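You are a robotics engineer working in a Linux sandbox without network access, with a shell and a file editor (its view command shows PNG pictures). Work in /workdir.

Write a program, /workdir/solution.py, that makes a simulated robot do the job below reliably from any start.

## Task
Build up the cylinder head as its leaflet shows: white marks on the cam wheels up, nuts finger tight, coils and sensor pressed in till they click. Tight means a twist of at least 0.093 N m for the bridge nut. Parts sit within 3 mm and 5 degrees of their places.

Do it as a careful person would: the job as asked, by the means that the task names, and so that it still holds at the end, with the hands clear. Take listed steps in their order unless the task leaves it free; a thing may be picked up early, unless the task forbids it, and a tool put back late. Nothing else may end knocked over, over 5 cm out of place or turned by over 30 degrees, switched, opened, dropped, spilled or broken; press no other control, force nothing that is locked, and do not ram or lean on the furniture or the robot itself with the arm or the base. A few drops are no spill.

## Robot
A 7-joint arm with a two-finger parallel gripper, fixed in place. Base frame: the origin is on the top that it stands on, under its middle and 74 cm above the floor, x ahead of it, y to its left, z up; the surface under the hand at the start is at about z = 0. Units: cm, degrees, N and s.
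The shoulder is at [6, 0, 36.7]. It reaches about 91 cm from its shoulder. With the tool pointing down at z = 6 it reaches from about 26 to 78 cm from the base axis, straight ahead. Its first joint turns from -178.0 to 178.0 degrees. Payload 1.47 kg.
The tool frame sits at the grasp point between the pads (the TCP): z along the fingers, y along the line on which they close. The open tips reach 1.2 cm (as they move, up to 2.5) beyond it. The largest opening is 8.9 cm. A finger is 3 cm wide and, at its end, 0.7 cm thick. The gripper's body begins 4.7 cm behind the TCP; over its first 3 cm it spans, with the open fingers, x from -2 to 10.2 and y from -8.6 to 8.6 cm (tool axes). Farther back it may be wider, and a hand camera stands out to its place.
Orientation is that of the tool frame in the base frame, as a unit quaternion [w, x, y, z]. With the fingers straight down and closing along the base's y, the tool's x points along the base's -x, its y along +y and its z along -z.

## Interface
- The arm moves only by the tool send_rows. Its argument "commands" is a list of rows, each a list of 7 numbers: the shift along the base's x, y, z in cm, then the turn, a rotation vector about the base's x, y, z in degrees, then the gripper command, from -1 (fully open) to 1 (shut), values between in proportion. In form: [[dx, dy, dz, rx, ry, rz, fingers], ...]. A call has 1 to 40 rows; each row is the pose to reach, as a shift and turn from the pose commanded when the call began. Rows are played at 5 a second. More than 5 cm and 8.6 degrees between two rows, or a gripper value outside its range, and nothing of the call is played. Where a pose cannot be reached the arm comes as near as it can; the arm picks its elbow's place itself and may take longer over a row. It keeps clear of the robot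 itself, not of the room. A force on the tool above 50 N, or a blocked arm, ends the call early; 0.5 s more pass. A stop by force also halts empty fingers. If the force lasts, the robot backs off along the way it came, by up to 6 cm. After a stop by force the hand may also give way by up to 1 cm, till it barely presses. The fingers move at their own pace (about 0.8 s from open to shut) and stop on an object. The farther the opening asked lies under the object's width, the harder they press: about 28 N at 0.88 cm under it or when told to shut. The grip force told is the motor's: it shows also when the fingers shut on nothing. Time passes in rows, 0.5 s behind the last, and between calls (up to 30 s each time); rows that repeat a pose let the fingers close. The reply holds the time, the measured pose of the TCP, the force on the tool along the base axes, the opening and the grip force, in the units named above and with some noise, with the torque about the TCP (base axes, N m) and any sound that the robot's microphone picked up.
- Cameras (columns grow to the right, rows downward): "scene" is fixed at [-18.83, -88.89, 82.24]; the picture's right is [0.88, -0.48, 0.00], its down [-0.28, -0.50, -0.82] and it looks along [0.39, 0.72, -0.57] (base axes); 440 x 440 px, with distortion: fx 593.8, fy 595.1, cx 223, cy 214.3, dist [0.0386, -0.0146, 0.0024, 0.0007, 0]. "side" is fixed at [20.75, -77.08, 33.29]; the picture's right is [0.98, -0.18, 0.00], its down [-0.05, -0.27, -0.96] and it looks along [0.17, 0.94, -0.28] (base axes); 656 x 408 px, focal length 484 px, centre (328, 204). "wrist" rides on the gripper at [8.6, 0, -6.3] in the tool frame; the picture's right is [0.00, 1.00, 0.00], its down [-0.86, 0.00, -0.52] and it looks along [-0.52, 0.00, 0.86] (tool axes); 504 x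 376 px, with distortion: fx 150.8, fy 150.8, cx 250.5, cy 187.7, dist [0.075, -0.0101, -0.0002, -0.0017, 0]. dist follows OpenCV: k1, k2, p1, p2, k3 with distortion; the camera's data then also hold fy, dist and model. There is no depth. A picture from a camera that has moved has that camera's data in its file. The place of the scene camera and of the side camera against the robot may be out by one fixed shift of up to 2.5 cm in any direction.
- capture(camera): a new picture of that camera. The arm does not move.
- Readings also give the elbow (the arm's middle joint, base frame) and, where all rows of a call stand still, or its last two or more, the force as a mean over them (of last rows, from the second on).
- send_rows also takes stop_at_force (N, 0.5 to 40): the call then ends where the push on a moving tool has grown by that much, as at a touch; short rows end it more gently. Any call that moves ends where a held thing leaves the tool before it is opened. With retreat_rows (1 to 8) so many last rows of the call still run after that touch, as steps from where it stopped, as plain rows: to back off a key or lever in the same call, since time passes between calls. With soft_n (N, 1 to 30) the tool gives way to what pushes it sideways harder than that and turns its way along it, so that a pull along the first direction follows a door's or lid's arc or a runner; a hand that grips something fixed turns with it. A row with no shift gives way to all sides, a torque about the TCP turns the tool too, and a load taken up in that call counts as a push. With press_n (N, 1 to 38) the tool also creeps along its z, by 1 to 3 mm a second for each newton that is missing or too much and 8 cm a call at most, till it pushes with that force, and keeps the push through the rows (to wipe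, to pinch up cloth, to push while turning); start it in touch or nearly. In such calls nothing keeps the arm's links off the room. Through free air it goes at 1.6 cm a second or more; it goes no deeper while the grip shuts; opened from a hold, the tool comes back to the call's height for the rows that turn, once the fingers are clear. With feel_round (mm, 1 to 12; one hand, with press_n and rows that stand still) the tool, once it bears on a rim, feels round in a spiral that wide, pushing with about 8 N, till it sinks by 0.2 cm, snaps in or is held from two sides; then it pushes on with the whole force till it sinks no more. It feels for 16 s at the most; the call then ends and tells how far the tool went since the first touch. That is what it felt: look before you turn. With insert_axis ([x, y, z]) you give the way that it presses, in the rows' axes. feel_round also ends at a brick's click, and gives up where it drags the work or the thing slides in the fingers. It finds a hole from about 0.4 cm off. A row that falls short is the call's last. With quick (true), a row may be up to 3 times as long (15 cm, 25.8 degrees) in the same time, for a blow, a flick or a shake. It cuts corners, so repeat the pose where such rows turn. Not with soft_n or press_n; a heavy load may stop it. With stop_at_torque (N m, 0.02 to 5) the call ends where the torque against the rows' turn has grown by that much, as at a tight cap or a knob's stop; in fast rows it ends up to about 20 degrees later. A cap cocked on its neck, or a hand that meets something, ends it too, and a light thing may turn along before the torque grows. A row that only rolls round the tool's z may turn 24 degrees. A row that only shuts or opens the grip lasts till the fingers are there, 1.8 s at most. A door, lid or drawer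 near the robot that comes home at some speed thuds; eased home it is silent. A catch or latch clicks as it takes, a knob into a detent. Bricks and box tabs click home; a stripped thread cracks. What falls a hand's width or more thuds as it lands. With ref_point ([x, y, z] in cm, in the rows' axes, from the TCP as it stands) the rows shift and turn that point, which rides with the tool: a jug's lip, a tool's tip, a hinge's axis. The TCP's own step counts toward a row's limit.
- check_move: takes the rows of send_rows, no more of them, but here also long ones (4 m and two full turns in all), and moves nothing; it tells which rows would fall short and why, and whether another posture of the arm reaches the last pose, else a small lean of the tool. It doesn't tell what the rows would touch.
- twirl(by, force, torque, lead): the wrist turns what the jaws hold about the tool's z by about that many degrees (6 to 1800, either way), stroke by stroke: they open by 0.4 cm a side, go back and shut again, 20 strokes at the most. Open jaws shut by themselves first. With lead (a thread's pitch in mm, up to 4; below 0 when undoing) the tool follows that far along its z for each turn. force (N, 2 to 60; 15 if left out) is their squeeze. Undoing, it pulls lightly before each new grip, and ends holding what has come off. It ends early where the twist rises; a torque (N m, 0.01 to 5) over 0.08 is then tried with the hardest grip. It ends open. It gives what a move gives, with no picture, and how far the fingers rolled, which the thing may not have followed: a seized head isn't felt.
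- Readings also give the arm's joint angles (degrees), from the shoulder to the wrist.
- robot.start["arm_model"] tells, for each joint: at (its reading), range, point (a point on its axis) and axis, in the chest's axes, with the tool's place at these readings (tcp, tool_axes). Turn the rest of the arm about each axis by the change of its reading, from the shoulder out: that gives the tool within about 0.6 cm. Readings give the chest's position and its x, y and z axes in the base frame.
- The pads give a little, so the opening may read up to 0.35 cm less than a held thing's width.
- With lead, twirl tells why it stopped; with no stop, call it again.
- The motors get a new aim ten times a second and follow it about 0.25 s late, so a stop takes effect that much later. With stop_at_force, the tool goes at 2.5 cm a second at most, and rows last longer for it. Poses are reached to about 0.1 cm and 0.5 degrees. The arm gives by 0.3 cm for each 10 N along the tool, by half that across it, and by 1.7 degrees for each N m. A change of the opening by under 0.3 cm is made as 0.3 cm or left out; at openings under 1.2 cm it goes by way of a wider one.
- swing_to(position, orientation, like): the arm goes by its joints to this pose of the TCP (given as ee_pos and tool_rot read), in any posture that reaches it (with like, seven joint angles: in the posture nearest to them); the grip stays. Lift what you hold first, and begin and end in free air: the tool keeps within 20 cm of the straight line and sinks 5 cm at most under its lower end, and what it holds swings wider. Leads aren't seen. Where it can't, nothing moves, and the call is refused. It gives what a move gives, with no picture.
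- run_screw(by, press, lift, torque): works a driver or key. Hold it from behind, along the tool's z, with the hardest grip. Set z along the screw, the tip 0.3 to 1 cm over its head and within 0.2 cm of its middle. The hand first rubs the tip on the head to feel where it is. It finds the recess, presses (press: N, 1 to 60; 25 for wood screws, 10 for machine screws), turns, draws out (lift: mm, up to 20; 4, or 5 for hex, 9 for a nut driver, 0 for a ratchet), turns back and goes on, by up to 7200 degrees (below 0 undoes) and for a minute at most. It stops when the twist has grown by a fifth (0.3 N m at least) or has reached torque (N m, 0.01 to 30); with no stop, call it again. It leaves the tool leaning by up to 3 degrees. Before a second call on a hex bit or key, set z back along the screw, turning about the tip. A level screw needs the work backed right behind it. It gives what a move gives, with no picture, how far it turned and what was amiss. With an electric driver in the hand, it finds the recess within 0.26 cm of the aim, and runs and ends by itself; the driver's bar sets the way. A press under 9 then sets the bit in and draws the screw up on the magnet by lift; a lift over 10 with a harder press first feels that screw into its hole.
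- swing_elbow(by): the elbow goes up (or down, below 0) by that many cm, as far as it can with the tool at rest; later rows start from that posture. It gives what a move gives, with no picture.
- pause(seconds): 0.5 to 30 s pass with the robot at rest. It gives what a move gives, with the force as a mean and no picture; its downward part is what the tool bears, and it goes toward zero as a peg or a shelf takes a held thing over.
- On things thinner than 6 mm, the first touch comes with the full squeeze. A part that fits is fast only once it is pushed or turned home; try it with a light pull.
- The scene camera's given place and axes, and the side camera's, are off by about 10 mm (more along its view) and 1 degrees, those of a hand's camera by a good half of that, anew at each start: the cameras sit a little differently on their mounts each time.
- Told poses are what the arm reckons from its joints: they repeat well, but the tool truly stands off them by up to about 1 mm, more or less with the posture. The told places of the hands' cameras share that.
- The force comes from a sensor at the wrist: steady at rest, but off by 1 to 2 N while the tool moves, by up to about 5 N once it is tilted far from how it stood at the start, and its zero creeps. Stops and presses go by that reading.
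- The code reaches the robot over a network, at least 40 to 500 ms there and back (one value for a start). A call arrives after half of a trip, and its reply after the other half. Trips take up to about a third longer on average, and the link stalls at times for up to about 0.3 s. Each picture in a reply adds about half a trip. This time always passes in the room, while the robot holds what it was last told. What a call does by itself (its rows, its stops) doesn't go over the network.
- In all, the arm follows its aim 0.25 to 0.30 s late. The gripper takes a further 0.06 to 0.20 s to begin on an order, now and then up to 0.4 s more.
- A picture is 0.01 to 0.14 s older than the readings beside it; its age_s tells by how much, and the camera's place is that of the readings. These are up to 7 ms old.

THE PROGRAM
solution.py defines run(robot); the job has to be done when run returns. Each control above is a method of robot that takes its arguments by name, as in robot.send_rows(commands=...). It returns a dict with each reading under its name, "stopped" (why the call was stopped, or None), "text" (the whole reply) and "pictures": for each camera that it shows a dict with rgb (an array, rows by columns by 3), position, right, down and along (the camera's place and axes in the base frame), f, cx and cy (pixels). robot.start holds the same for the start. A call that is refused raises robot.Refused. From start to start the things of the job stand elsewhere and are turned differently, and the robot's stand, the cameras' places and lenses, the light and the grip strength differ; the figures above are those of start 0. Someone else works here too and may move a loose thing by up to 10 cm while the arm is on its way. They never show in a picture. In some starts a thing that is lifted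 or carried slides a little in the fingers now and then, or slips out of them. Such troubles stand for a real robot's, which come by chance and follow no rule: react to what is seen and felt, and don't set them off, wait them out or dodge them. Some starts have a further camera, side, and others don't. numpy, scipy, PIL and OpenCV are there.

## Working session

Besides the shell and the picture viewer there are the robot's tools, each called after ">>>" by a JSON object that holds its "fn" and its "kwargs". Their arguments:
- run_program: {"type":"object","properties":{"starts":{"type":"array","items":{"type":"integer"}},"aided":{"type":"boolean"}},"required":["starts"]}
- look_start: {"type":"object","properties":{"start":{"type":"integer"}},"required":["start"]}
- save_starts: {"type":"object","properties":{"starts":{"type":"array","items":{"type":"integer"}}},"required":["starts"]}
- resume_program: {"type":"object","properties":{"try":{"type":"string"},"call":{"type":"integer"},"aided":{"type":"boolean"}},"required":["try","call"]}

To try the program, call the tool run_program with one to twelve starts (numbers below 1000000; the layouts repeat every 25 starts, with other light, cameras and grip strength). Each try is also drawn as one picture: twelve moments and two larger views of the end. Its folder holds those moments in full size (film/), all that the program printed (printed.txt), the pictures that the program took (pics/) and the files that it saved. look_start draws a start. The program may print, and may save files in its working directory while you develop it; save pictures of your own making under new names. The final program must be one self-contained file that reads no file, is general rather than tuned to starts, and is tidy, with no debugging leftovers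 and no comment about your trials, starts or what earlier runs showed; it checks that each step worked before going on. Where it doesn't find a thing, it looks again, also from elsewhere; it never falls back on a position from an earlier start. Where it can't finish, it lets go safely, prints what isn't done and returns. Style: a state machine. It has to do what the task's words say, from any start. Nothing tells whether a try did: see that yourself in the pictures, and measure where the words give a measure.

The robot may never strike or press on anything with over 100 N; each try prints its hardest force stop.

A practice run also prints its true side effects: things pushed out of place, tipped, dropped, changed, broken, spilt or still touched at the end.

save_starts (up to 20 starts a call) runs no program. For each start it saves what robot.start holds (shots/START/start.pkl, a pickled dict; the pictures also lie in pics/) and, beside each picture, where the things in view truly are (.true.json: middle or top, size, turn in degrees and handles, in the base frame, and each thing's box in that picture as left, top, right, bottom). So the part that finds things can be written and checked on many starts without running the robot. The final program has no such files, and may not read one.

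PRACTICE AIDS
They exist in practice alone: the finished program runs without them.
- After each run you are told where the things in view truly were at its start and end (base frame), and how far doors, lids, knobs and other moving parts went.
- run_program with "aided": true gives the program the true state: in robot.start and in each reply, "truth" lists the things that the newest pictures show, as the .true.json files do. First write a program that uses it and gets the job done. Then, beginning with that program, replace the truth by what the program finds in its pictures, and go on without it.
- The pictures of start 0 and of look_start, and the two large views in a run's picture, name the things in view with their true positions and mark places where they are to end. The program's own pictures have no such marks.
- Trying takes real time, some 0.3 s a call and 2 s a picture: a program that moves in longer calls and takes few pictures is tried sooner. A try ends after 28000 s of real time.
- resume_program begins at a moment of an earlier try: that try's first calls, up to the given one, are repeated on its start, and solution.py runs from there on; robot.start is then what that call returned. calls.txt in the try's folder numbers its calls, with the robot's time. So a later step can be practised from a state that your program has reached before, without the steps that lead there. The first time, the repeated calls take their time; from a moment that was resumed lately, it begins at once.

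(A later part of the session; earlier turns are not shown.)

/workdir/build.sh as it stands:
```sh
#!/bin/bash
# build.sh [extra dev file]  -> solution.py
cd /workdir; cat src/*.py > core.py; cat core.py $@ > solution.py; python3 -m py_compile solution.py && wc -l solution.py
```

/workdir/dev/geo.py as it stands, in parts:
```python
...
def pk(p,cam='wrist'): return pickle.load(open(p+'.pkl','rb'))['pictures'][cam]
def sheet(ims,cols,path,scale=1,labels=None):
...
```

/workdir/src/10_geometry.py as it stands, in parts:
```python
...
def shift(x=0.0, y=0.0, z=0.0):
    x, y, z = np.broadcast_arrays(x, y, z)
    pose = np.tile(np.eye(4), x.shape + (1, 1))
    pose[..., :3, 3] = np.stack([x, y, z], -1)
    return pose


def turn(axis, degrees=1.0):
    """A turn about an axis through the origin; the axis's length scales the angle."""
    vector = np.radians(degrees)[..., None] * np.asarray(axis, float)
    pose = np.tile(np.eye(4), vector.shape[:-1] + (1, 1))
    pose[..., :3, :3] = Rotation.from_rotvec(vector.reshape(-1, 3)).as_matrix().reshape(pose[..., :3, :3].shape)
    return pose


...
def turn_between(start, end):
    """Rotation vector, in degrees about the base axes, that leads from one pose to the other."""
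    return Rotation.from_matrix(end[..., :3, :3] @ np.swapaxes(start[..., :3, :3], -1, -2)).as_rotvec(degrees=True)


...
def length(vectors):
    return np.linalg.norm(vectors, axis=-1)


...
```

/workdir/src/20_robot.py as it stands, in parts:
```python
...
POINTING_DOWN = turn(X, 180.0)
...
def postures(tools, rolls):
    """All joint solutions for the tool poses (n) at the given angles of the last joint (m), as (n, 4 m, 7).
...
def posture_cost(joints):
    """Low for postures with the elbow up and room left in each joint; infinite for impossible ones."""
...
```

View /workdir/v/a.png

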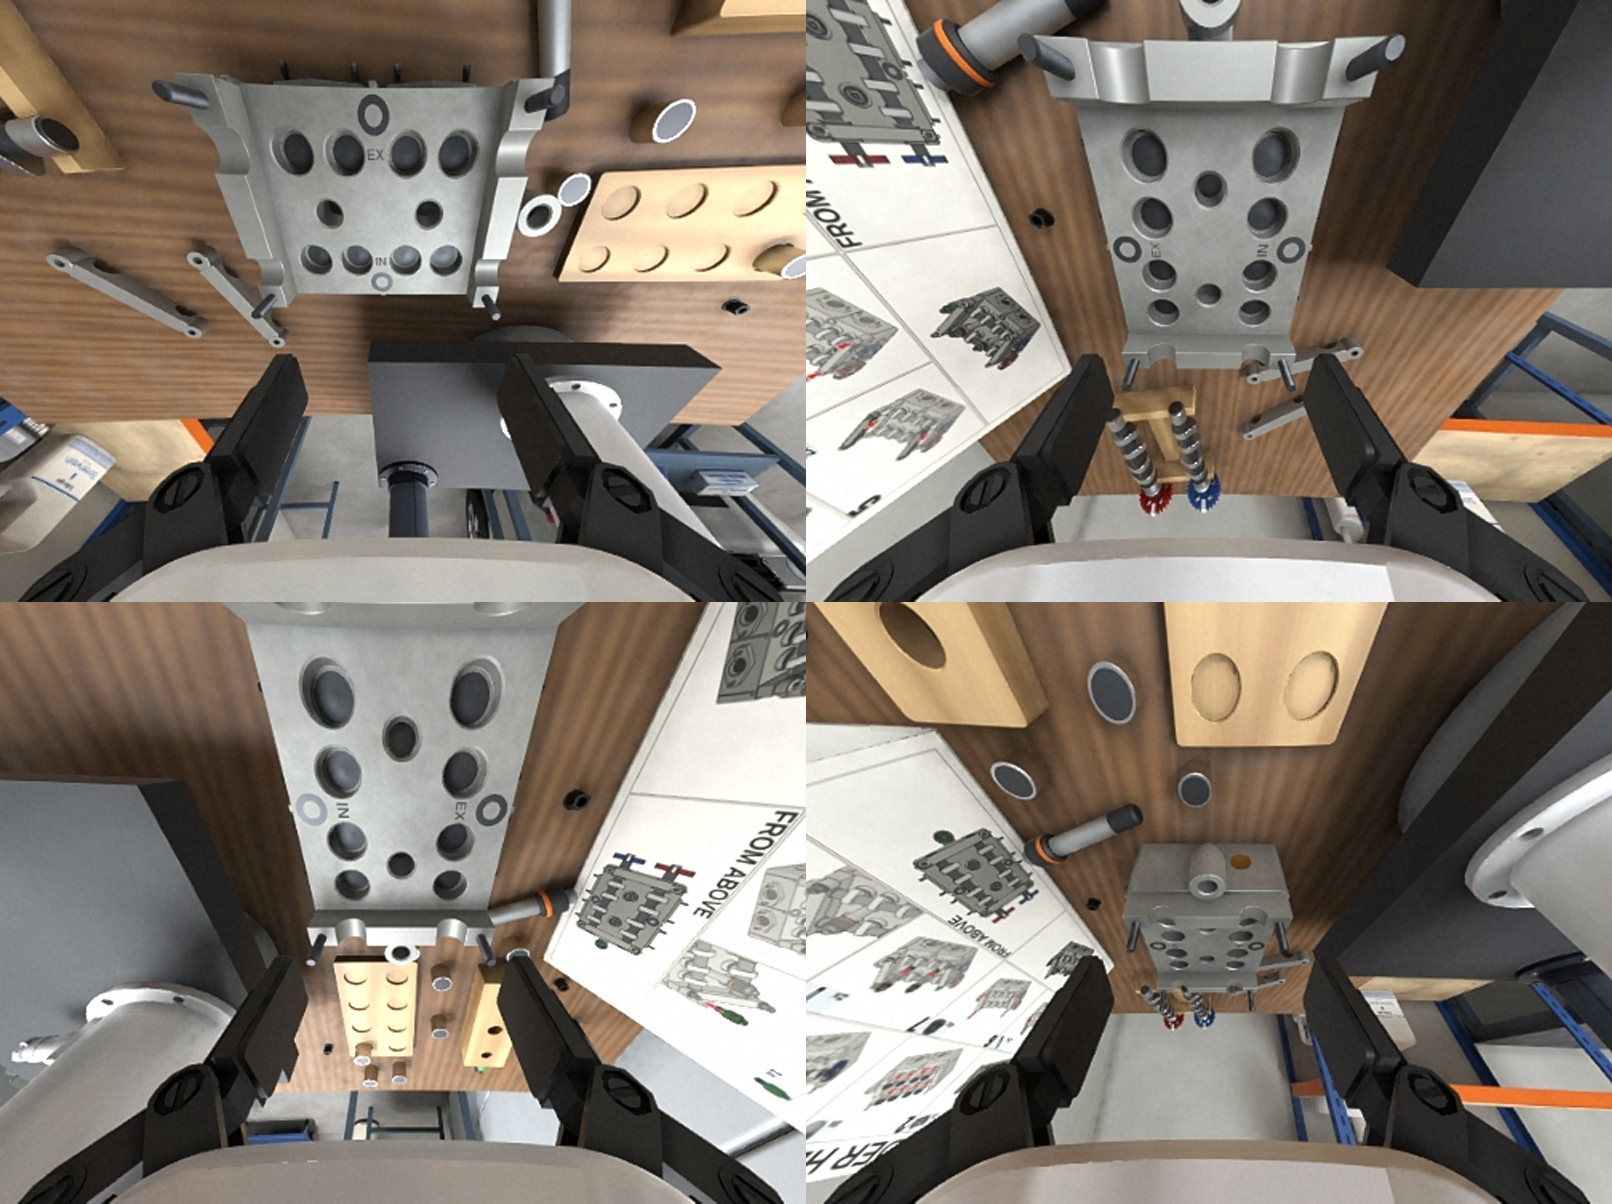

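View /workdir/v/b.png

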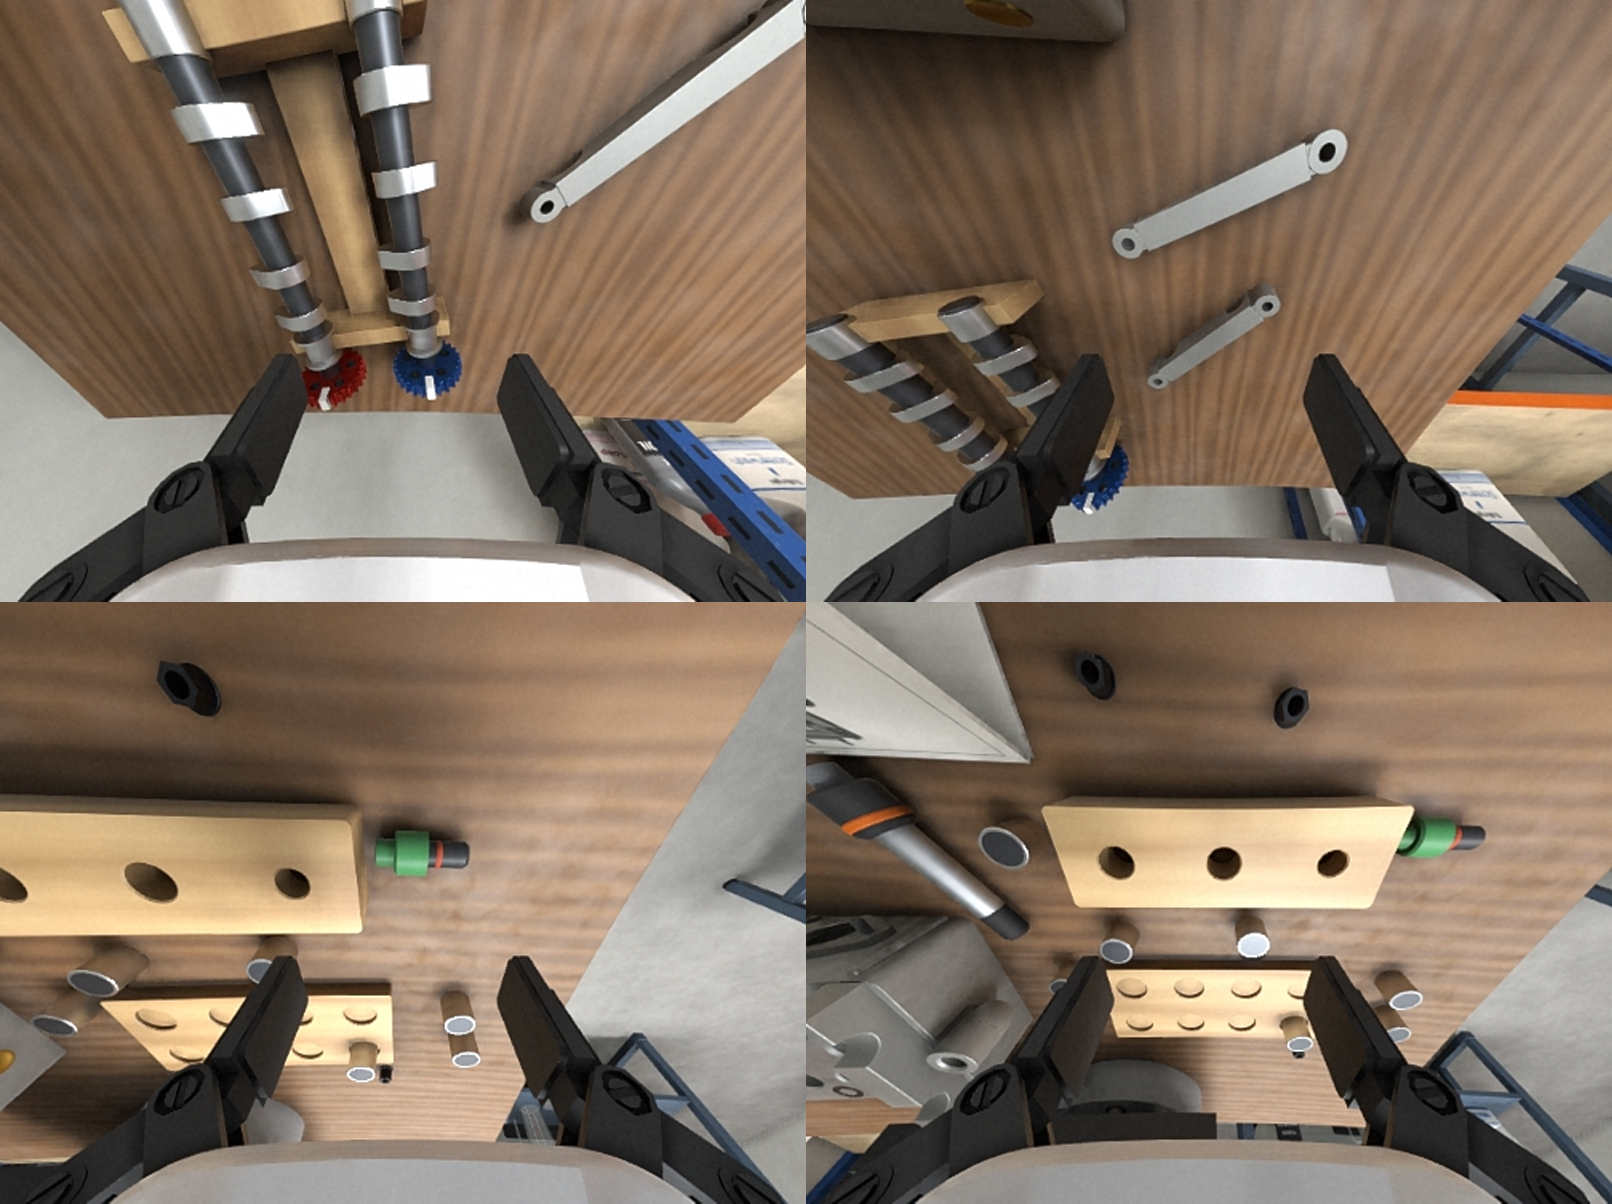

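```bash
cd /workdir && cat > dev/ylib.py <<'E'

import pickle, time
def quat(pose):
    x,y,z,w=Rotation.from_matrix(pose[:3,:3]).as_quat(); return [float(v) for v in (w,x,y,z)]
def pose_of(r):
    w,x,y,z=r['tool_rot']; p=shift(*r['ee_pos']); p[:3,:3]=Rotation.from_quat([x,y,z,w]).as_matrix(); return p
class A:
    def __init__(s,robot):
        s.r=robot; s.take(robot.start); s.aim=s.pose; s.g=-1.0; s.v=True
    def take(s,r):
        s.last=r; s.pose=pose_of(r); s.q=np.array(r['joint angles'],float)
    def show(s,tag,text=False):
        l=s.last; f=lambda v,n=2:' '.join(f'{x:.{n}f}' for x in v)
        if s.v: print(f"{tag} t{l['time_s']} p {f(l['ee_pos'])} | err {f(s.pose[:3,3]-s.aim[:3,3])} / {f(turn_between(s.aim,s.pose),1)} F {f(l['ft_force'],1)} T {f(l['torque'],3)} gap {l['finger_gap']} {l['grip_force']} {l['stopped'] or ''}")
        if text: print('   >>',' | '.join(x for x in l['text'].split('\n') if not x.startswith(('time_s','ee_pos','tool_rot','ft_force','torque:','finger_gap','grip_force','joint angles','elbow','chest','joints allow'))))
    def go(s,T=None,gap=None,step=4.,astep=8.,hold=0,tag='go',text=False,**kw):
        T=s.aim if T is None else T
        if gap is not None: s.g=float(np.clip(1-gap/4.46,-1,1))
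        d=T[:3,3]-s.aim[:3,3]; w=turn_between(s.aim,T)
        n=int(max(1,np.ceil(length(d)/step),np.ceil(length(w)/astep)))
        rows=[[*map(float,d*(i+1)/n),*map(float,w*(i+1)/n),s.g] for i in range(n)]
        rows+=[rows[-1]]*hold
        s.take(s.r.send_rows(commands=rows,**kw)); s.aim=T
        s.show(tag,text or bool(s.last['stopped']))
        if s.last['stopped'] or 'press_n' in kw or 'soft_n' in kw: s.aim=s.pose
        return s.last
    def swing(s,T,tag='swing'):
        Q=postures(T[None],np.arange(-170,171,5.))[0]; c=posture_cost(Q)+np.abs(Q-s.q).max(-1)/400
        q=Q[np.nanargmin(c)]
        s.take(s.r.swing_to(position=[float(v) for v in T[:3,3]],orientation=quat(T),like=[float(v) for v in q])); s.aim=T
        s.show(tag)
    def pause(s,t=0.5,tag='pause'):
        s.take(s.r.pause(seconds=t)); s.show(tag)
    def call(s,name,**kw):
        s.take(getattr(s.r,name)(**kw)); s.show(name,True); s.aim=s.pose
    def snap(s,name,cam='wrist'):
        r=s.r.capture(camera=cam); r=dict(r); r['pose']=s.pose; r['gap']=s.last['finger_gap']
        pickle.dump(r,open(f'{name}.pkl','wb')); return r
def down(x,y,z,yaw=0): return shift(x,y,z)@turn(Z,float(yaw))@POINTING_DOWN
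def up(T,dz): return shift(0,0,dz)@T
HEAD0=shift(28,20,0)@turn(Z,-90.)
E
cat > dev/f1.py <<'E'
def run(robot):
    a=A(robot)
    taps=[(42.9,1.4,0),(27.8,-31.1,0),(21.5,-22.0,1),(34.5,-15.9,0),(33.8,-4.0,0),(29.0,1.7,0),(22.1,-32.4,0),(56.7,-5.3,0)]
    yaws=[0,20,90,0,0,0,20,0]
    bores=[(x,y) for y in (4.2,-4.2) for x in (-6.1,-2.3,2.3,6.1)]
    offs=[0,0.1,0.2,0.3,0,0.15,0.3,0.45]
    for k,((x,y,z),yaw,b,o) in enumerate(zip(taps,yaws,bores,offs)):
        print('---',k,o)
        G=down(x,y,z+2.6-1.0+2.48,yaw)
        a.go(gap=4.6,tag='open'); a.swing(up(G,18)); a.go(up(G,3)); a.go(G,step=1.5)
        if k==0: a.pause(); a.go(hold=2); a.snap('t0')
        a.go(gap=0,tag='shut',text=k==0); 
        if k==0: a.snap('t1')
        a.go(up(G,18))
        if k==0: a.snap('t2')
        P=HEAD0@down(b[0]+o,b[1],7+1.6+2.48,180)
        a.swing(up(P,10)); a.go(up(P,0.6),step=3,hold=1)
        if k==0: a.snap('t3')
        if k<4:
            a.go(up(P,-2.2),step=0.3,stop_at_force=5,tag='ins'); a.pause(); a.go(hold=1)
        else:
            a.go(up(P,0.1),step=0.5); a.go(hold=3,press_n=8,feel_round=5,tag='feel',text=True); a.go(hold=1)
        a.snap(f'ti{k}')
        a.go(gap=3.8,tag='open'); a.go(up(a.aim,12))
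    a.snap('tend')
E
./build.sh dev/ylib.py dev/f1.py
```

```text
381 solution.py
```

>>> {"fn": "run_program", "kwargs": {"starts": [0]}}

```text
start 0: the program ran to its end; ended at 220 s after 119 calls; force stops 2, the hardest at 85 N; side effects: none; picture: runs/007_start0/film.png
truly, at the start (base frame, cm): cylinder head middle [28.0, 18.3, 6.3], turned -90.0 degrees; bucket tappet middle [42.9, 1.4, 1.3], turned 63.0 degrees; bucket tappet middle [27.8, -31.1, 1.3], turned 45.0 degrees; bucket tappet middle [21.5, -22.0, 2.3], turned 42.0 degrees; bucket tappet middle [34.5, -15.9, 1.3], turned -17.0 degrees; bucket tappet middle [33.8, -4.0, 1.3], turned -166.0 degrees; bucket tappet middle [29.0, 1.7, 1.3], turned 43.0 degrees; bucket tappet middle [22.1, -32.4, 1.3], turned -42.0 degrees; bucket tappet middle [56.7, -5.3, 1.3], turned 19.0 degrees; inlet camshaft middle [30.6, 57.1, 4.0], turned -81.0 degrees; exhaust camshaft middle [39.6, 58.6, 4.0], turned -81.0 degrees; bearing bridge middle [16.1, 50.4, 1.1], turned 133.0 degrees; bearing bridge middle [15.5, 38.2, 1.1], turned -67.0 degrees; bridge nut middle [44.3, 19.4, 0.7], turned -124.0 degrees; bridge nut middle [50.5, -16.6, 0.7], turned -129.0 degrees; bridge nut middle [51.7, -6.0, 0.7], turned -33.0 degrees
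truly, at the end (base frame, cm): cylinder head middle [28.0, 18.3, 6.3], turned -90.0 degrees; bucket tappet middle [32.2, 26.1, 6.7], turned 153.0 degrees; bucket tappet middle [32.2, 22.3, 6.7], turned 115.0 degrees; bucket tappet middle [32.2, 17.7, 6.7], turned 39.0 degrees; bucket tappet middle [32.1, 14.1, 7.7], turned 68.0 degrees; bucket tappet middle [23.8, 26.1, 6.7], turned -79.0 degrees; bucket tappet middle [29.0, 1.7, 1.3], turned 43.0 degrees; bucket tappet middle [23.8, 17.7, 6.7], turned 27.0 degrees; bucket tappet middle [23.8, 13.9, 6.7], turned 110.0 degrees; inlet camshaft middle [30.6, 57.1, 4.0], turned -81.0 degrees; exhaust camshaft middle [39.6, 58.6, 4.0], turned -81.0 degrees; bearing bridge middle [16.1, 50.4, 1.1], turned 133.0 degrees; bearing bridge middle [15.5, 38.2, 1.1], turned -67.0 degrees; bridge nut middle [44.3, 19.4, 0.7], turned -124.0 degrees; bridge nut middle [50.5, -16.6, 0.7], turned -129.0 degrees; bridge nut middle [51.7, -6.0, 0.7], turned -33.0 degrees
: [0.04, 0.86, 4.11] | the tool went since the first touch: [-0.05, 0.22, -1.5] | stops so far: 2, the hardest at 85 N | stopped in row 4: it sank and bears again, or is held from two sides; the commanded pose is now the measured one
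go t189.2 p 23.79 17.66 9.52 | err 0.00 0.00 -0.01 / 0.0 0.0 0.0 F 0.4 -0.3 0.3 T 0.040 0.090 0.010 gap 2.75 28.0 
open t190.9 p 23.80 17.67 9.52 | err 0.01 0.01 -0.01 / 0.0 0.0 0.0 F 0.6 -0.1 0.0 T 0.030 0.090 0.010 gap 3.75 0.0 
go t192.5 p 23.73 17.63 21.51 | err -0.06 -0.03 -0.02 / -0.0 -0.2 -0.0 F 0.7 0.1 -0.3 T 0.000 0.100 0.010 gap 3.75 0.1 
--- 7 0.45
open t193.7 p 23.74 17.64 21.51 | err -0.05 -0.02 -0.02 / 0.0 0.0 0.0 F 0.7 -0.1 -0.3 T 0.040 0.110 0.010 gap 4.56 0.2 
swing t195.7 p 56.81 -5.38 22.04 | err 0.11 -0.08 -0.04 / 0.1 0.1 -0.0 F 0.7 -0.5 0.1 T 0.090 0.110 0.020 gap 4.56 0.1 
go t197.2 p 56.79 -5.33 7.14 | err 0.09 -0.03 0.06 / 0.1 0.0 0.2 F 0.8 -0.4 0.4 T 0.050 0.120 0.020 gap 4.56 0.1 
go t198.4 p 56.66 -5.41 4.35 | err -0.04 -0.11 0.27 / 0.9 -0.3 0.6 F -4.3 -3.6 8.0 T 0.640 -0.120 0.290 gap 4.56 0.0 
shut t199.8 p 56.66 -5.23 4.25 | err -0.04 0.07 0.17 / 0.9 -0.3 0.6 F -3.0 -1.2 6.5 T 0.490 -0.100 0.210 gap 2.81 27.6 
go t201.7 p 56.67 -5.27 22.15 | err -0.03 0.03 0.07 / 0.0 -0.1 -0.1 F 0.5 -0.3 -0.5 T 0.060 0.070 0.010 gap 2.81 27.9 
swing t204.0 p 23.81 13.42 21.03 | err 0.01 -0.03 -0.05 / -0.2 -0.1 -0.0 F 1.1 -0.2 -0.5 T 0.040 0.160 0.020 gap 2.81 28.2 
go t205.8 p 23.84 13.41 11.67 | err 0.04 -0.04 -0.01 / 0.0 -0.2 -0.2 F 0.5 -0.4 -0.5 T 0.060 0.080 0.030 gap 2.81 28.3 
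go t206.8 p 23.85 13.45 11.26 | err 0.05 0.00 0.08 / 0.2 0.0 -0.2 F 0.4 -0.7 2.2 T 0.090 0.130 0.010 gap 2.81 27.9 
feel t214.9 p 23.73 13.97 10.01 | err -0.07 0.52 -1.17 / 0.8 -1.3 1.3 F 1.2 0.0 0.0 T 0.170 0.080 0.040 gap 2.81 27.3 stopped in row 4: it sank and bears again, or is held from two sides; the commanded pose is now the measured one
   >> mean force: [0.42, 0.78, 6.47] | the tool went since the first touch: [-0.11, 0.44, -1.22] | stops so far: 2, the hardest at 85 N | stopped in row 4: it sank and bears again, or is held from two sides; the commanded pose is now the measured one
go t216.1 p 23.73 13.97 10.01 | err 0.00 0.00 0.00 / -0.0 0.2 0.0 F 0.8 -0.4 -0.2 T 0.130 0.100 0.030 gap 2.81 27.9 
open t217.7 p 23.73 13.97 10.01 | err 0.00 0.00 0.00 / 0.0 0.2 -0.2 F 0.7 -0.4 0.2 T 0.070 0.110 0.030 gap 3.75 0.0 
go t219.1 p 23.66 13.98 21.99 | err -0.07 0.01 -0.02 / 0.1 -0.1 0.0 F 0.9 -0.5 0.1 T 0.090 0.130 0.020 gap 3.75 0.0
```

```bash
cd /workdir && head -75 runs/007_start0/printed.txt | cut -c1-330
```

```text
--- 0 0
open t1.5 p 38.29 16.88 35.62 | err 0.00 -0.01 -0.02 / 0.0 0.0 0.0 F 0.0 0.0 0.0 T 0.000 0.010 0.000 gap 4.59 0.2 
swing t5.2 p 42.93 1.37 22.03 | err 0.03 -0.03 -0.05 / -0.1 -0.1 -0.3 F 0.2 0.1 0.2 T -0.010 0.020 0.010 gap 4.59 0.2 
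go t6.8 p 42.86 1.39 7.06 | err -0.04 -0.01 -0.02 / -0.1 -0.0 -0.1 F 0.0 0.1 0.1 T -0.010 0.000 0.020 gap 4.59 0.1 
go t7.9 p 42.92 1.42 4.10 | err 0.02 0.02 0.02 / -0.1 -0.1 -0.1 F -0.1 0.0 0.1 T 0.000 -0.010 0.010 gap 4.59 0.1 
pause t9.2 p 42.89 1.41 4.08 | err -0.01 0.01 0.00 / -0.1 -0.1 -0.1 F 0.0 0.1 0.2 T -0.010 0.000 0.010 gap 4.59 0.1 
go t10.6 p 42.89 1.41 4.09 | err -0.01 0.01 0.01 / -0.1 -0.1 -0.1 F -0.1 0.1 0.0 T 0.000 -0.010 0.010 gap 4.59 0.1 
shut t12.3 p 42.89 1.41 4.09 | err -0.01 0.01 0.01 / -0.1 -0.1 -0.1 F 0.1 -0.1 0.2 T 0.010 0.000 0.010 gap 2.75 28.4 
   >> mean force: [0.02, 0.0, 0.15]
go t14.5 p 42.89 1.45 22.13 | err -0.01 0.05 0.05 / -0.1 -0.1 -0.1 F 0.1 -0.1 -0.2 T 0.020 -0.010 0.000 gap 2.75 27.6 
swing t16.8 p 32.17 26.14 21.04 | err -0.03 0.04 -0.04 / -0.1 0.1 0.2 F 0.1 0.0 -0.5 T 0.010 0.000 0.000 gap 2.75 28.1 
go t18.7 p 32.19 26.07 11.68 | err -0.01 -0.03 0.00 / -0.2 0.0 -0.2 F -0.1 0.1 -0.4 T 0.000 -0.010 0.000 gap 2.75 28.1 
ins t21.8 p 32.18 26.08 9.53 | err -0.02 -0.02 0.65 / -0.2 0.0 -0.2 F 0.0 -0.4 -0.1 T 0.060 -0.010 0.010 gap 2.75 27.5 stopped in row 10: the force on the tool passed its limit at 50 N (the readings are from after the stop); the commanded pose is now the measured one
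   >> stops so far: 1, the hardest at 50 N | stopped in row 10: the force on the tool passed its limit at 50 N (the readings are from after the stop); the commanded pose is now the measured one
pause t23.0 p 32.19 26.09 9.55 | err 0.01 0.01 0.02 / 0.0 0.0 0.0 F 0.1 -0.3 -0.3 T 0.050 0.020 0.010 gap 2.75 27.8 
go t24.2 p 32.19 26.08 9.55 | err 0.01 0.00 0.02 / 0.0 0.0 0.0 F 0.1 -0.3 -0.2 T 0.050 0.010 0.010 gap 2.75 28.1 
open t25.8 p 32.19 26.09 9.55 | err 0.01 0.01 0.02 / 0.0 0.0 0.0 F 0.1 -0.3 0.1 T 0.050 0.010 0.010 gap 3.75 0.0 
go t27.4 p 32.16 26.08 21.53 | err -0.02 0.00 0.00 / 0.2 -0.2 0.0 F 0.1 0.0 0.1 T 0.010 0.010 0.020 gap 3.75 0.0 
--- 1 0.1
open t28.6 p 32.18 26.10 21.51 | err 0.00 0.02 -0.02 / 0.0 0.0 0.0 F 0.2 -0.1 -0.1 T 0.020 0.020 0.010 gap 4.56 0.1 
swing t31.6 p 27.78 -31.15 22.03 | err -0.02 -0.05 -0.05 / 0.0 0.0 0.1 F 0.0 0.0 0.1 T 0.010 0.010 0.000 gap 4.56 0.1 
go t33.1 p 27.81 -31.13 7.10 | err 0.01 -0.03 0.02 / 0.1 0.1 0.1 F -0.1 -0.1 0.0 T 0.010 -0.020 0.000 gap 4.56 0.1 
go t34.3 p 27.83 -31.16 4.06 | err 0.03 -0.06 -0.02 / -0.0 0.1 0.1 F 0.1 -0.1 0.0 T 0.010 0.020 0.020 gap 4.56 0.0 
shut t35.6 p 27.82 -31.14 4.07 | err 0.02 -0.04 -0.01 / -0.0 0.1 0.1 F 0.0 0.1 0.2 T -0.010 0.010 0.020 gap 2.75 28.1 
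go t37.4 p 27.75 -31.00 22.07 | err -0.05 0.10 -0.01 / -0.0 0.1 0.3 F -0.1 -0.1 -0.4 T 0.020 -0.020 -0.010 gap 2.75 28.0 
swing t40.3 p 32.12 22.23 21.08 | err -0.08 0.03 0.00 / -0.1 0.2 -0.1 F 0.2 -0.2 -0.3 T 0.030 0.040 0.010 gap 2.75 27.9 
go t42.1 p 32.18 22.18 11.64 | err -0.02 -0.02 -0.04 / -0.1 0.1 -0.2 F 0.0 0.0 -0.1 T 0.000 0.010 0.000 gap 2.75 28.1 
ins t44.9 p 32.21 22.23 9.50 | err 0.01 0.03 0.62 / -0.1 0.1 -0.2 F -0.2 -0.1 0.8 T 0.020 0.000 0.010 gap 2.75 27.1 stopped in row 10: the force on the tool changed by as much as was asked; the commanded pose now lies on the row's line, as far along as the tool got
   >> stops so far: 1, the hardest at 50 N | stopped in row 10: the force on the tool changed by as much as was asked; the commanded pose now lies on the row's line, as far along as the tool got
pause t46.1 p 32.21 22.23 9.50 | err 0.00 0.00 0.00 / 0.0 0.0 0.0 F -0.2 0.2 0.3 T -0.010 -0.030 0.010 gap 2.75 27.9 
go t47.2 p 32.21 22.23 9.50 | err 0.00 0.00 0.00 / 0.0 0.0 0.0 F 0.0 0.0 0.3 T 0.000 0.000 0.010 gap 2.75 28.3 
open t48.9 p 32.21 22.23 9.50 | err 0.00 0.00 0.00 / 0.0 0.0 0.0 F -0.1 0.0 0.2 T 0.000 -0.010 0.010 gap 3.75 0.1 
go t50.3 p 32.15 22.19 21.55 | err -0.06 -0.04 0.05 / 0.1 -0.1 -0.0 F 0.1 0.0 0.0 T 0.020 0.010 0.010 gap 3.75 0.1 
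--- 2 0.2
open t51.5 p 32.18 22.20 21.55 | err -0.03 -0.03 0.05 / 0.0 0.0 0.0 F 0.2 -0.2 -0.1 T 0.040 0.040 0.010 gap 4.56 0.1 
swing t54.2 p 21.44 -22.02 23.08 | err -0.06 -0.02 0.00 / -0.0 -0.2 0.0 F 0.2 -0.1 0.3 T 0.020 0.010 0.020 gap 4.56 0.1 
go t55.8 p 21.51 -22.03 8.11 | err 0.01 -0.03 0.03 / 0.1 0.1 0.2 F 0.0 -0.1 0.1 T 0.030 -0.010 0.010 gap 4.56 0.0 
go t57.1 p 21.48 -22.00 5.04 | err -0.02 0.00 -0.04 / 0.0 0.0 0.0 F -0.2 -0.1 -0.2 T 0.030 -0.020 0.010 gap 4.56 0.1 
shut t58.7 p 21.52 -22.00 5.05 | err 0.02 0.00 -0.03 / -0.2 0.0 0.2 F 0.4 -0.6 0.1 T 0.090 0.050 0.010 gap 2.75 27.8 
go t60.5 p 21.48 -21.97 23.10 | err -0.02 0.03 0.02 / -0.0 -0.2 0.2 F 0.1 -0.2 -0.3 T 0.040 0.000 0.010 gap 2.75 28.0 
swing t63.3 p 32.20 17.56 21.05 | err 0.00 0.06 -0.03 / -0.0 0.0 0.2 F 0.2 -0.1 -0.3 T 0.030 0.020 -0.010 gap 2.75 27.9 
go t65.1 p 32.17 17.43 11.61 | err -0.03 -0.07 -0.07 / -0.0 0.0 0.2 F 0.0 -0.2 -0.3 T 0.030 0.000 0.010 gap 2.75 28.4 
ins t67.0 p 32.20 17.59 10.87 | err 0.00 0.09 1.99 / 0.1 -0.1 0.2 F 0.4 1.1 0.2 T 0.090 0.020 0.010 gap 2.75 28.2 stopped in row 6: the force on the tool changed by as much as was asked; the commanded pose now lies on the row's line, as far along as the tool got
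   >> stops so far: 1, the hardest at 50 N | stopped in row 6: the force on the tool changed by as much as was asked; the commanded pose now lies on the row's line, as far along as the tool got
pause t68.2 p 32.20 17.59 10.88 | err 0.00 0.00 0.01 / 0.0 0.0 0.0 F 0.9 1.3 0.3 T 0.120 0.000 0.010 gap 2.75 27.6 
go t69.3 p 32.20 17.59 10.88 | err 0.00 0.00 0.01 / 0.0 0.0 0.0 F 1.1 1.3 0.6 T 0.120 0.000 0.010 gap 2.75 27.6 
open t70.8 p 32.22 17.54 10.81 | err 0.02 -0.05 -0.06 / -0.1 -0.1 -0.0 F 0.2 -0.4 0.1 T 0.070 0.020 0.000 gap 3.75 0.0 
go t72.2 p 32.19 17.42 22.84 | err -0.01 -0.17 -0.03 / 0.0 0.0 -0.2 F 0.2 -0.1 -0.1 T 0.010 0.030 0.000 gap 3.75 0.0 
--- 3 0.3
open t73.4 p 32.20 17.46 22.82 | err 0.00 -0.13 -0.05 / 0.0 0.0 0.0 F 0.2 0.1 0.1 T -0.010 0.020 0.010 gap 4.56 0.1 
swing t75.6 p 34.47 -15.93 22.06 | err -0.03 -0.03 -0.02 / 0.2 0.1 -0.2 F 0.0 -0.2 0.0 T 0.040 0.000 0.010 gap 4.56 0.0 
go t77.2 p 34.50 -15.92 7.11 | err 0.00 -0.02 0.03 / 0.0 0.1 -0.0 F 0.3 -0.3 0.5 T 0.050 0.030 0.010 gap 4.56 0.1 
go t78.4 p 34.50 -15.92 4.06 | err 0.00 -0.02 -0.02 / 0.0 0.2 -0.0 F 0.1 -0.1 0.2 T 0.010 0.020 0.010 gap 4.56 0.1 
shut t80.0 p 34.47 -15.90 4.04 | err -0.03 0.00 -0.04 / 0.0 0.1 -0.0 F 0.0 0.2 0.6 T -0.010 0.000 0.020 gap 2.81 27.7 
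go t81.9 p 34.48 -15.85 22.13 | err -0.02 0.05 0.05 / 0.0 0.1 0.1 F 0.3 -0.2 -0.3 T 0.050 0.040 0.020 gap 2.81 27.9 
swing t83.9 p 32.20 13.63 21.06 | err 0.00 0.03 -0.02 / 0.1 -0.1 0.3 F 0.2 -0.5 -0.4 T 0.090 0.020 0.020 gap 2.81 28.0 
go t86.0 p 32.12 13.59 11.69 | err -0.08 -0.01 0.01 / 0.1 -0.1 0.1 F 0.3 0.0 -0.5 T 0.020 0.040 0.010 gap 2.81 27.7 
ins t87.7 p 32.24 13.69 10.92 | err 0.04 0.09 2.04 / 0.2 -0.1 0.1 F 0.1 1.7 0.3 T 0.120 0.040 0.020 gap 2.81 27.5 stopped in row 5: the force on the tool changed by as much as was asked; the commanded pose now lies on the row's line, as far along as the tool got
   >> stops so far: 1, the hardest at 50 N | stopped in row 5: the force on the tool changed by as much as was asked; the commanded pose now lies on the row's line, as far along as the tool got
pause t89.0 p 32.22 13.65 10.96 | err -0.02 -0.04 0.04 / 0.1 -0.1 0.1 F 0.7 2.2 0.9 T 0.120 0.000 0.030 gap 2.81 27.8 
go t90.1 p 32.22 13.65 10.97 | err -0.02 -0.04 0.05 / 0.1 -0.1 0.1 F 0.7 2.2 1.1 T 0.120 -0.010 0.030 gap 2.81 27.9 
open t91.6 p 32.19 13.58 10.93 | err -0.05 -0.11 0.01 / -0.5 0.2 0.1 F 0.1 -0.4 0.0 T 0.080 0.010 0.020 gap 3.75 0.1 
go t93.1 p 32.08 13.58 22.88 | err -0.16 -0.11 -0.04 / -0.4 0.1 0.1 F 0.3 -0.2 0.1 T 0.030 0.040 0.000 gap 3.75 0.2 
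--- 4 0
open t94.3 p 32.13 13.57 22.98 | err -0.11 -0.12 0.06 / -0.5 0.2 0.0 F 0.3 -0.2 0.0 T 0.050 0.040 0.010 gap 4.56 0.1 
swing t96.5 p 33.71 -4.06 22.04 | err -0.09 -0.06 -0.04 / -0.1 -0.0 -0.2 F 0.3 -0.3 -0.1 T 0.050 0.030 0.020 gap 4.56 0.1 
go t98.0 p 33.82 -3.95 7.11 | err 0.02 0.05 0.03 / -0.2 0.1 0.1 F -0.1 -0.3 0.3 T 0.050 -0.020 0.010 gap 4.56 0.0 
go t99.2 p 33.83 -4.04 4.10 | err 0.03 -0.04 0.02 / -0.3 -0.1 0.0 F 0.4 -0.3 0.1 T 0.050 0.030 0.000 gap 4.56 0.0 
shut t100.7 p 33.75 -4.05 4.06 | err -0.05 -0.05 -0.02 / -0.3 0.0 0.0 F 0.3 -0.4 0.0 T 0.040 0.040 0.000 gap 2.81 27.8 
go t102.4 p 33.71 -3.97 22.09 | err -0.09 0.03 0.01 / -0.1 0.0 0.0 F 0.3 -0.4 -0.2 T 0.090 0.050 0.000 gap 2.81 27.6 
swing t104.7 p 23.79 26.16 21.06 | err -0.01 0.06 -0.02 / -0.2 0.0 0.1 F 0.4 -0.5 -0.5 T 0.080 0.060 0.010 gap 2.81 27.7 
go t106.5 p 23.83 26.08 11.69 | err 0.03 -0.02 0.01 / -0.2 0.0 -0.0 F 0.2 -0.3 -0.4 T 0.050 0.040 0.000 gap 2.81 28.0 
go t107.5 p 23.83 26.09 11.16 | err 0.03 -0.01 -0.02 / -0.2 0.0 -0.0 F 0.2 -0.5 -0.2 T 0.080 0.030 0.010 gap 2.81 28.1 
feel t125.8 p 23.74 26.05 9.55 | err -0.06 -0.05 -1.63 / 0.0 -0.6 -0.6 F 3.9 1.8 14.3 T -0.090 0.210 -0.030 gap 2.81 28.0 
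   >> mean force: [0.72, 0.39, 7.19] | the tool went since the first touch: [-0.09, -0.04, 0.02] | stops so far: 1, the hardest at 50 N
```

View /workdir/runs/007_start0/film.png

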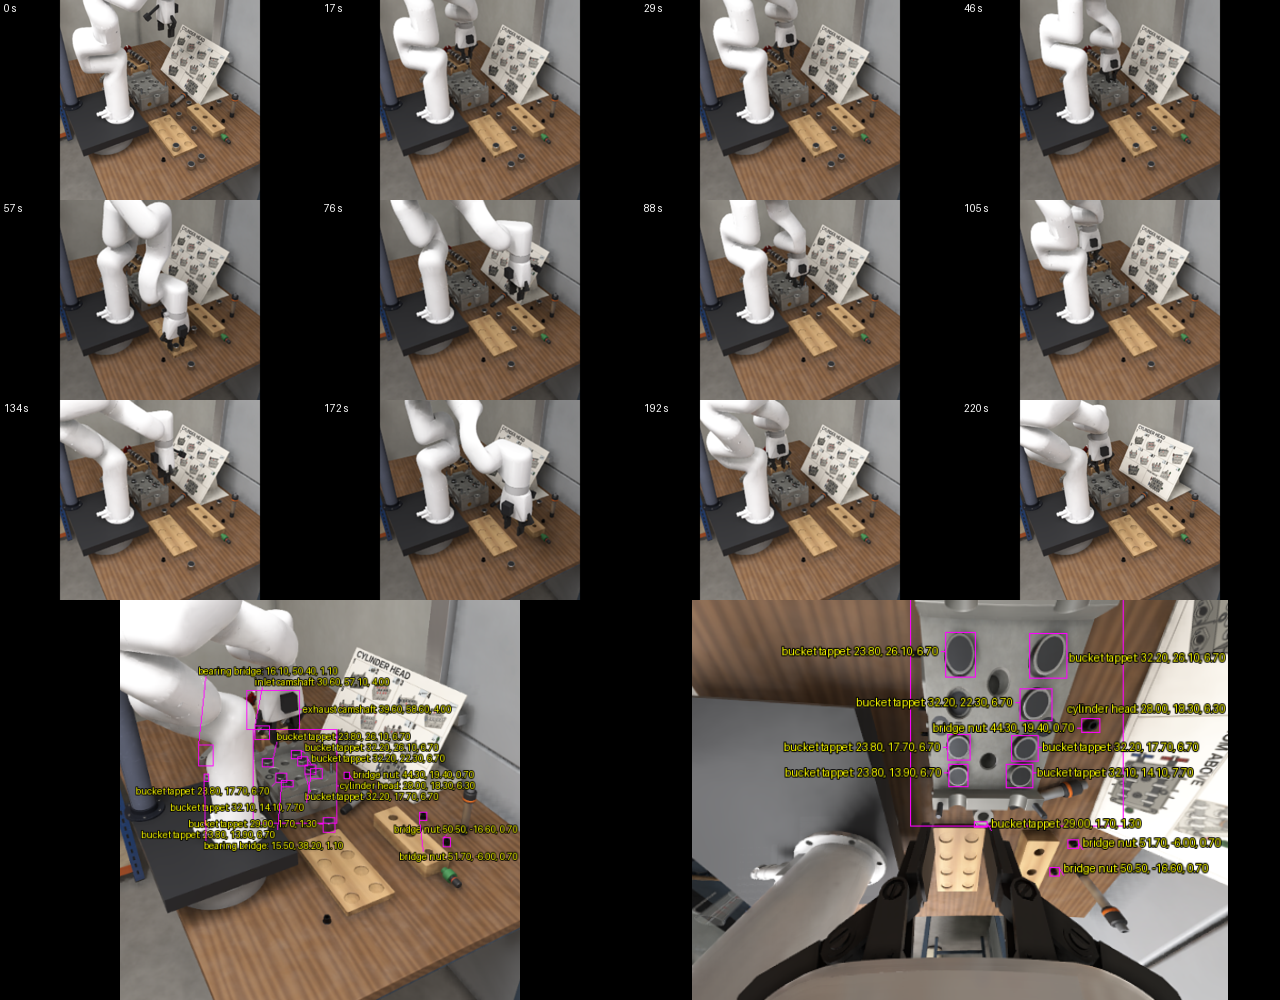

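```bash
cd /workdir && sed -n 76,105p runs/007_start0/printed.txt | cut -c1-300; cat > /tmp/a.py <<'E'
import sys; sys.path.insert(0,'dev')
from geo import *
ims=[pk(f'runs/007_start0/{k}')['rgb'] for k in ('t0','t1','t2','t3','ti0','ti3')]
sheet(ims,3,'v/a.png',1.2)
E
python3 /tmp/a.py
```

```text
go t127.0 p 23.75 26.05 9.55 | err 0.01 0.00 0.00 / 0.0 0.0 0.0 F 3.8 1.8 13.5 T 0.000 0.260 -0.070 gap 2.81 27.9 
open t129.1 p 23.75 26.05 9.54 | err 0.01 0.00 -0.01 / 0.0 0.0 0.0 F 0.3 -0.1 0.2 T 0.030 0.050 0.020 gap 3.75 0.2 
go t130.6 p 23.32 25.54 20.90 | err -0.42 -0.51 -0.65 / -0.3 0.0 -0.0 F 0.5 -0.2 -0.1 T 0.050 0.080 0.000 gap 3.75 0.0 
--- 5 0.15
open t131.8 p 23.32 25.54 20.89 | err -0.42 -0.51 -0.66 / -0.4 0.1 -0.0 F 0.6 -0.3 -0.1 T 0.060 0.110 0.000 gap 4.56 0.0 
swing t133.7 p 28.98 1.68 22.05 | err -0.02 -0.02 -0.03 / 0.0 -0.1 0.0 F 0.3 0.1 -0.4 T -0.010 0.050 0.000 gap 4.56 0.1 
go t135.3 p 28.97 1.77 7.11 | err -0.03 0.07 0.03 / 0.1 0.2 -0.0 F 0.2 -0.5 -0.1 T 0.080 0.030 0.000 gap 4.56 0.1 
go t136.4 p 28.97 1.73 6.33 | err -0.03 0.03 2.25 / 0.3 -0.1 0.0 F 0.8 -0.5 1.1 T 0.070 0.080 -0.010 gap 4.56 0.0 stopped in row 2: the force on the tool passed its limit at 85 N (the readings are from after the stop); the commanded pose is now the measured one
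   >> stops so far: 2, the hardest at 85 N | stopped in row 2: the force on the tool passed its limit at 85 N (the readings are from after the stop); the commanded pose is now the measured one
shut t138.0 p 28.99 1.70 6.21 | err 0.02 -0.03 -0.12 / -0.0 0.1 0.1 F 0.2 -0.2 0.0 T 0.030 0.040 0.000 gap 0.0 16.0 
go t139.6 p 29.06 1.62 22.04 | err 0.06 -0.08 -0.04 / -0.2 -0.3 0.1 F 0.6 0.0 0.5 T 0.020 0.070 -0.020 gap 0.0 15.7 
swing t141.4 p 23.79 22.21 21.07 | err -0.01 0.06 -0.01 / -0.2 -0.1 0.2 F 0.3 -0.1 0.0 T 0.040 0.040 0.000 gap 0.0 15.6 
go t143.2 p 23.80 22.08 11.66 | err 0.00 -0.07 -0.02 / -0.2 0.0 -0.0 F 0.2 -0.5 0.0 T 0.080 0.030 0.010 gap 0.0 15.6 
go t144.2 p 23.78 22.12 11.14 | err -0.02 -0.03 -0.04 / -0.0 0.0 -0.0 F 0.4 -0.3 0.2 T 0.070 0.050 0.000 gap 0.0 15.6 
feel t162.5 p 23.84 22.21 9.45 | err 0.04 0.06 -1.73 / -0.2 -0.2 -0.2 F 0.4 -2.6 11.6 T -0.210 0.100 0.000 gap 0.0 15.8 
   >> mean force: [0.91, -2.03, 8.11] | the tool went since the first touch: [0.0, 0.01, 0.0] | stops so far: 2, the hardest at 85 N
go t163.7 p 23.84 22.21 9.45 | err 0.00 0.00 0.00 / -0.1 0.1 -0.0 F 0.4 -2.6 11.5 T -0.210 0.090 0.010 gap 0.0 16.0 
open t165.8 p 23.83 22.18 9.46 | err -0.01 -0.03 0.01 / -0.2 0.2 0.1 F 0.9 -0.6 1.2 T 0.040 0.130 0.020 gap 3.81 0.0 
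go t167.4 p 23.74 22.11 21.04 | err -0.10 -0.10 -0.41 / 0.2 -0.1 0.0 F 0.5 -0.2 -0.1 T 0.040 0.070 0.000 gap 3.81 0.1 
--- 6 0.3
open t168.5 p 23.76 22.11 21.04 | err -0.08 -0.10 -0.41 / 0.2 -0.2 0.0 F 0.5 0.1 0.0 T 0.000 0.070 0.000 gap 4.59 0.1 
swing t171.8 p 22.09 -32.43 22.10 | err -0.01 -0.03 0.02 / 0.1 0.0 0.1 F 0.5 -0.2 0.2 T 0.030 0.080 0.010 gap 4.59 0.1 
go t173.4 p 22.07 -32.35 7.05 | err -0.03 0.05 -0.03 / 0.2 0.0 0.1 F 0.4 -0.4 -0.3 T 0.070 0.070 0.020 gap 4.59 0.0 
go t174.7 p 22.16 -32.41 4.07 | err 0.06 -0.01 -0.01 / 0.1 0.0 0.1 F 0.4 -0.1 0.1 T 0.040 0.070 0.010 gap 4.59 0.0 
shut t176.6 p 22.07 -32.39 4.08 | err -0.03 0.01 0.00 / 0.0 0.0 0.1 F 0.8 0.1 0.2 T 0.000 0.130 0.010 gap 2.75 27.9 
go t178.3 p 22.10 -32.30 22.15 | err 0.00 0.10 0.07 / 0.0 0.0 0.1 F 0.6 0.1 -0.3 T 0.010 0.090 -0.010 gap 2.75 28.7 
swing t181.6 p 23.79 17.39 21.05 | err -0.01 -0.01 -0.03 / -0.1 0.1 0.2 F 0.8 -0.2 -0.6 T 0.050 0.130 0.010 gap 2.75 28.0 
go t183.3 p 23.79 17.35 11.63 | err -0.01 -0.05 -0.05 / -0.2 0.0 -0.0 F 0.7 -0.2 -0.4 T 0.050 0.110 0.010 gap 2.75 28.1 
go t184.3 p 23.82 17.39 11.17 | err 0.02 -0.01 -0.01 / -0.2 0.0 -0.0 F 0.7 -0.3 -0.5 T 0.060 0.110 0.010 gap 2.75 27.9 
feel t188.1 p 23.79 17.66 9.53 | err -0.01 0.26 -1.65 / 0.2 0.2 -0.4 F 1.1 0.6 0.0 T 0.100 0.070 0.000 gap 2.75 27.9 stopped in row 4: it sank and bears again, or is held from two sides; the commanded pose is now the measured one
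```

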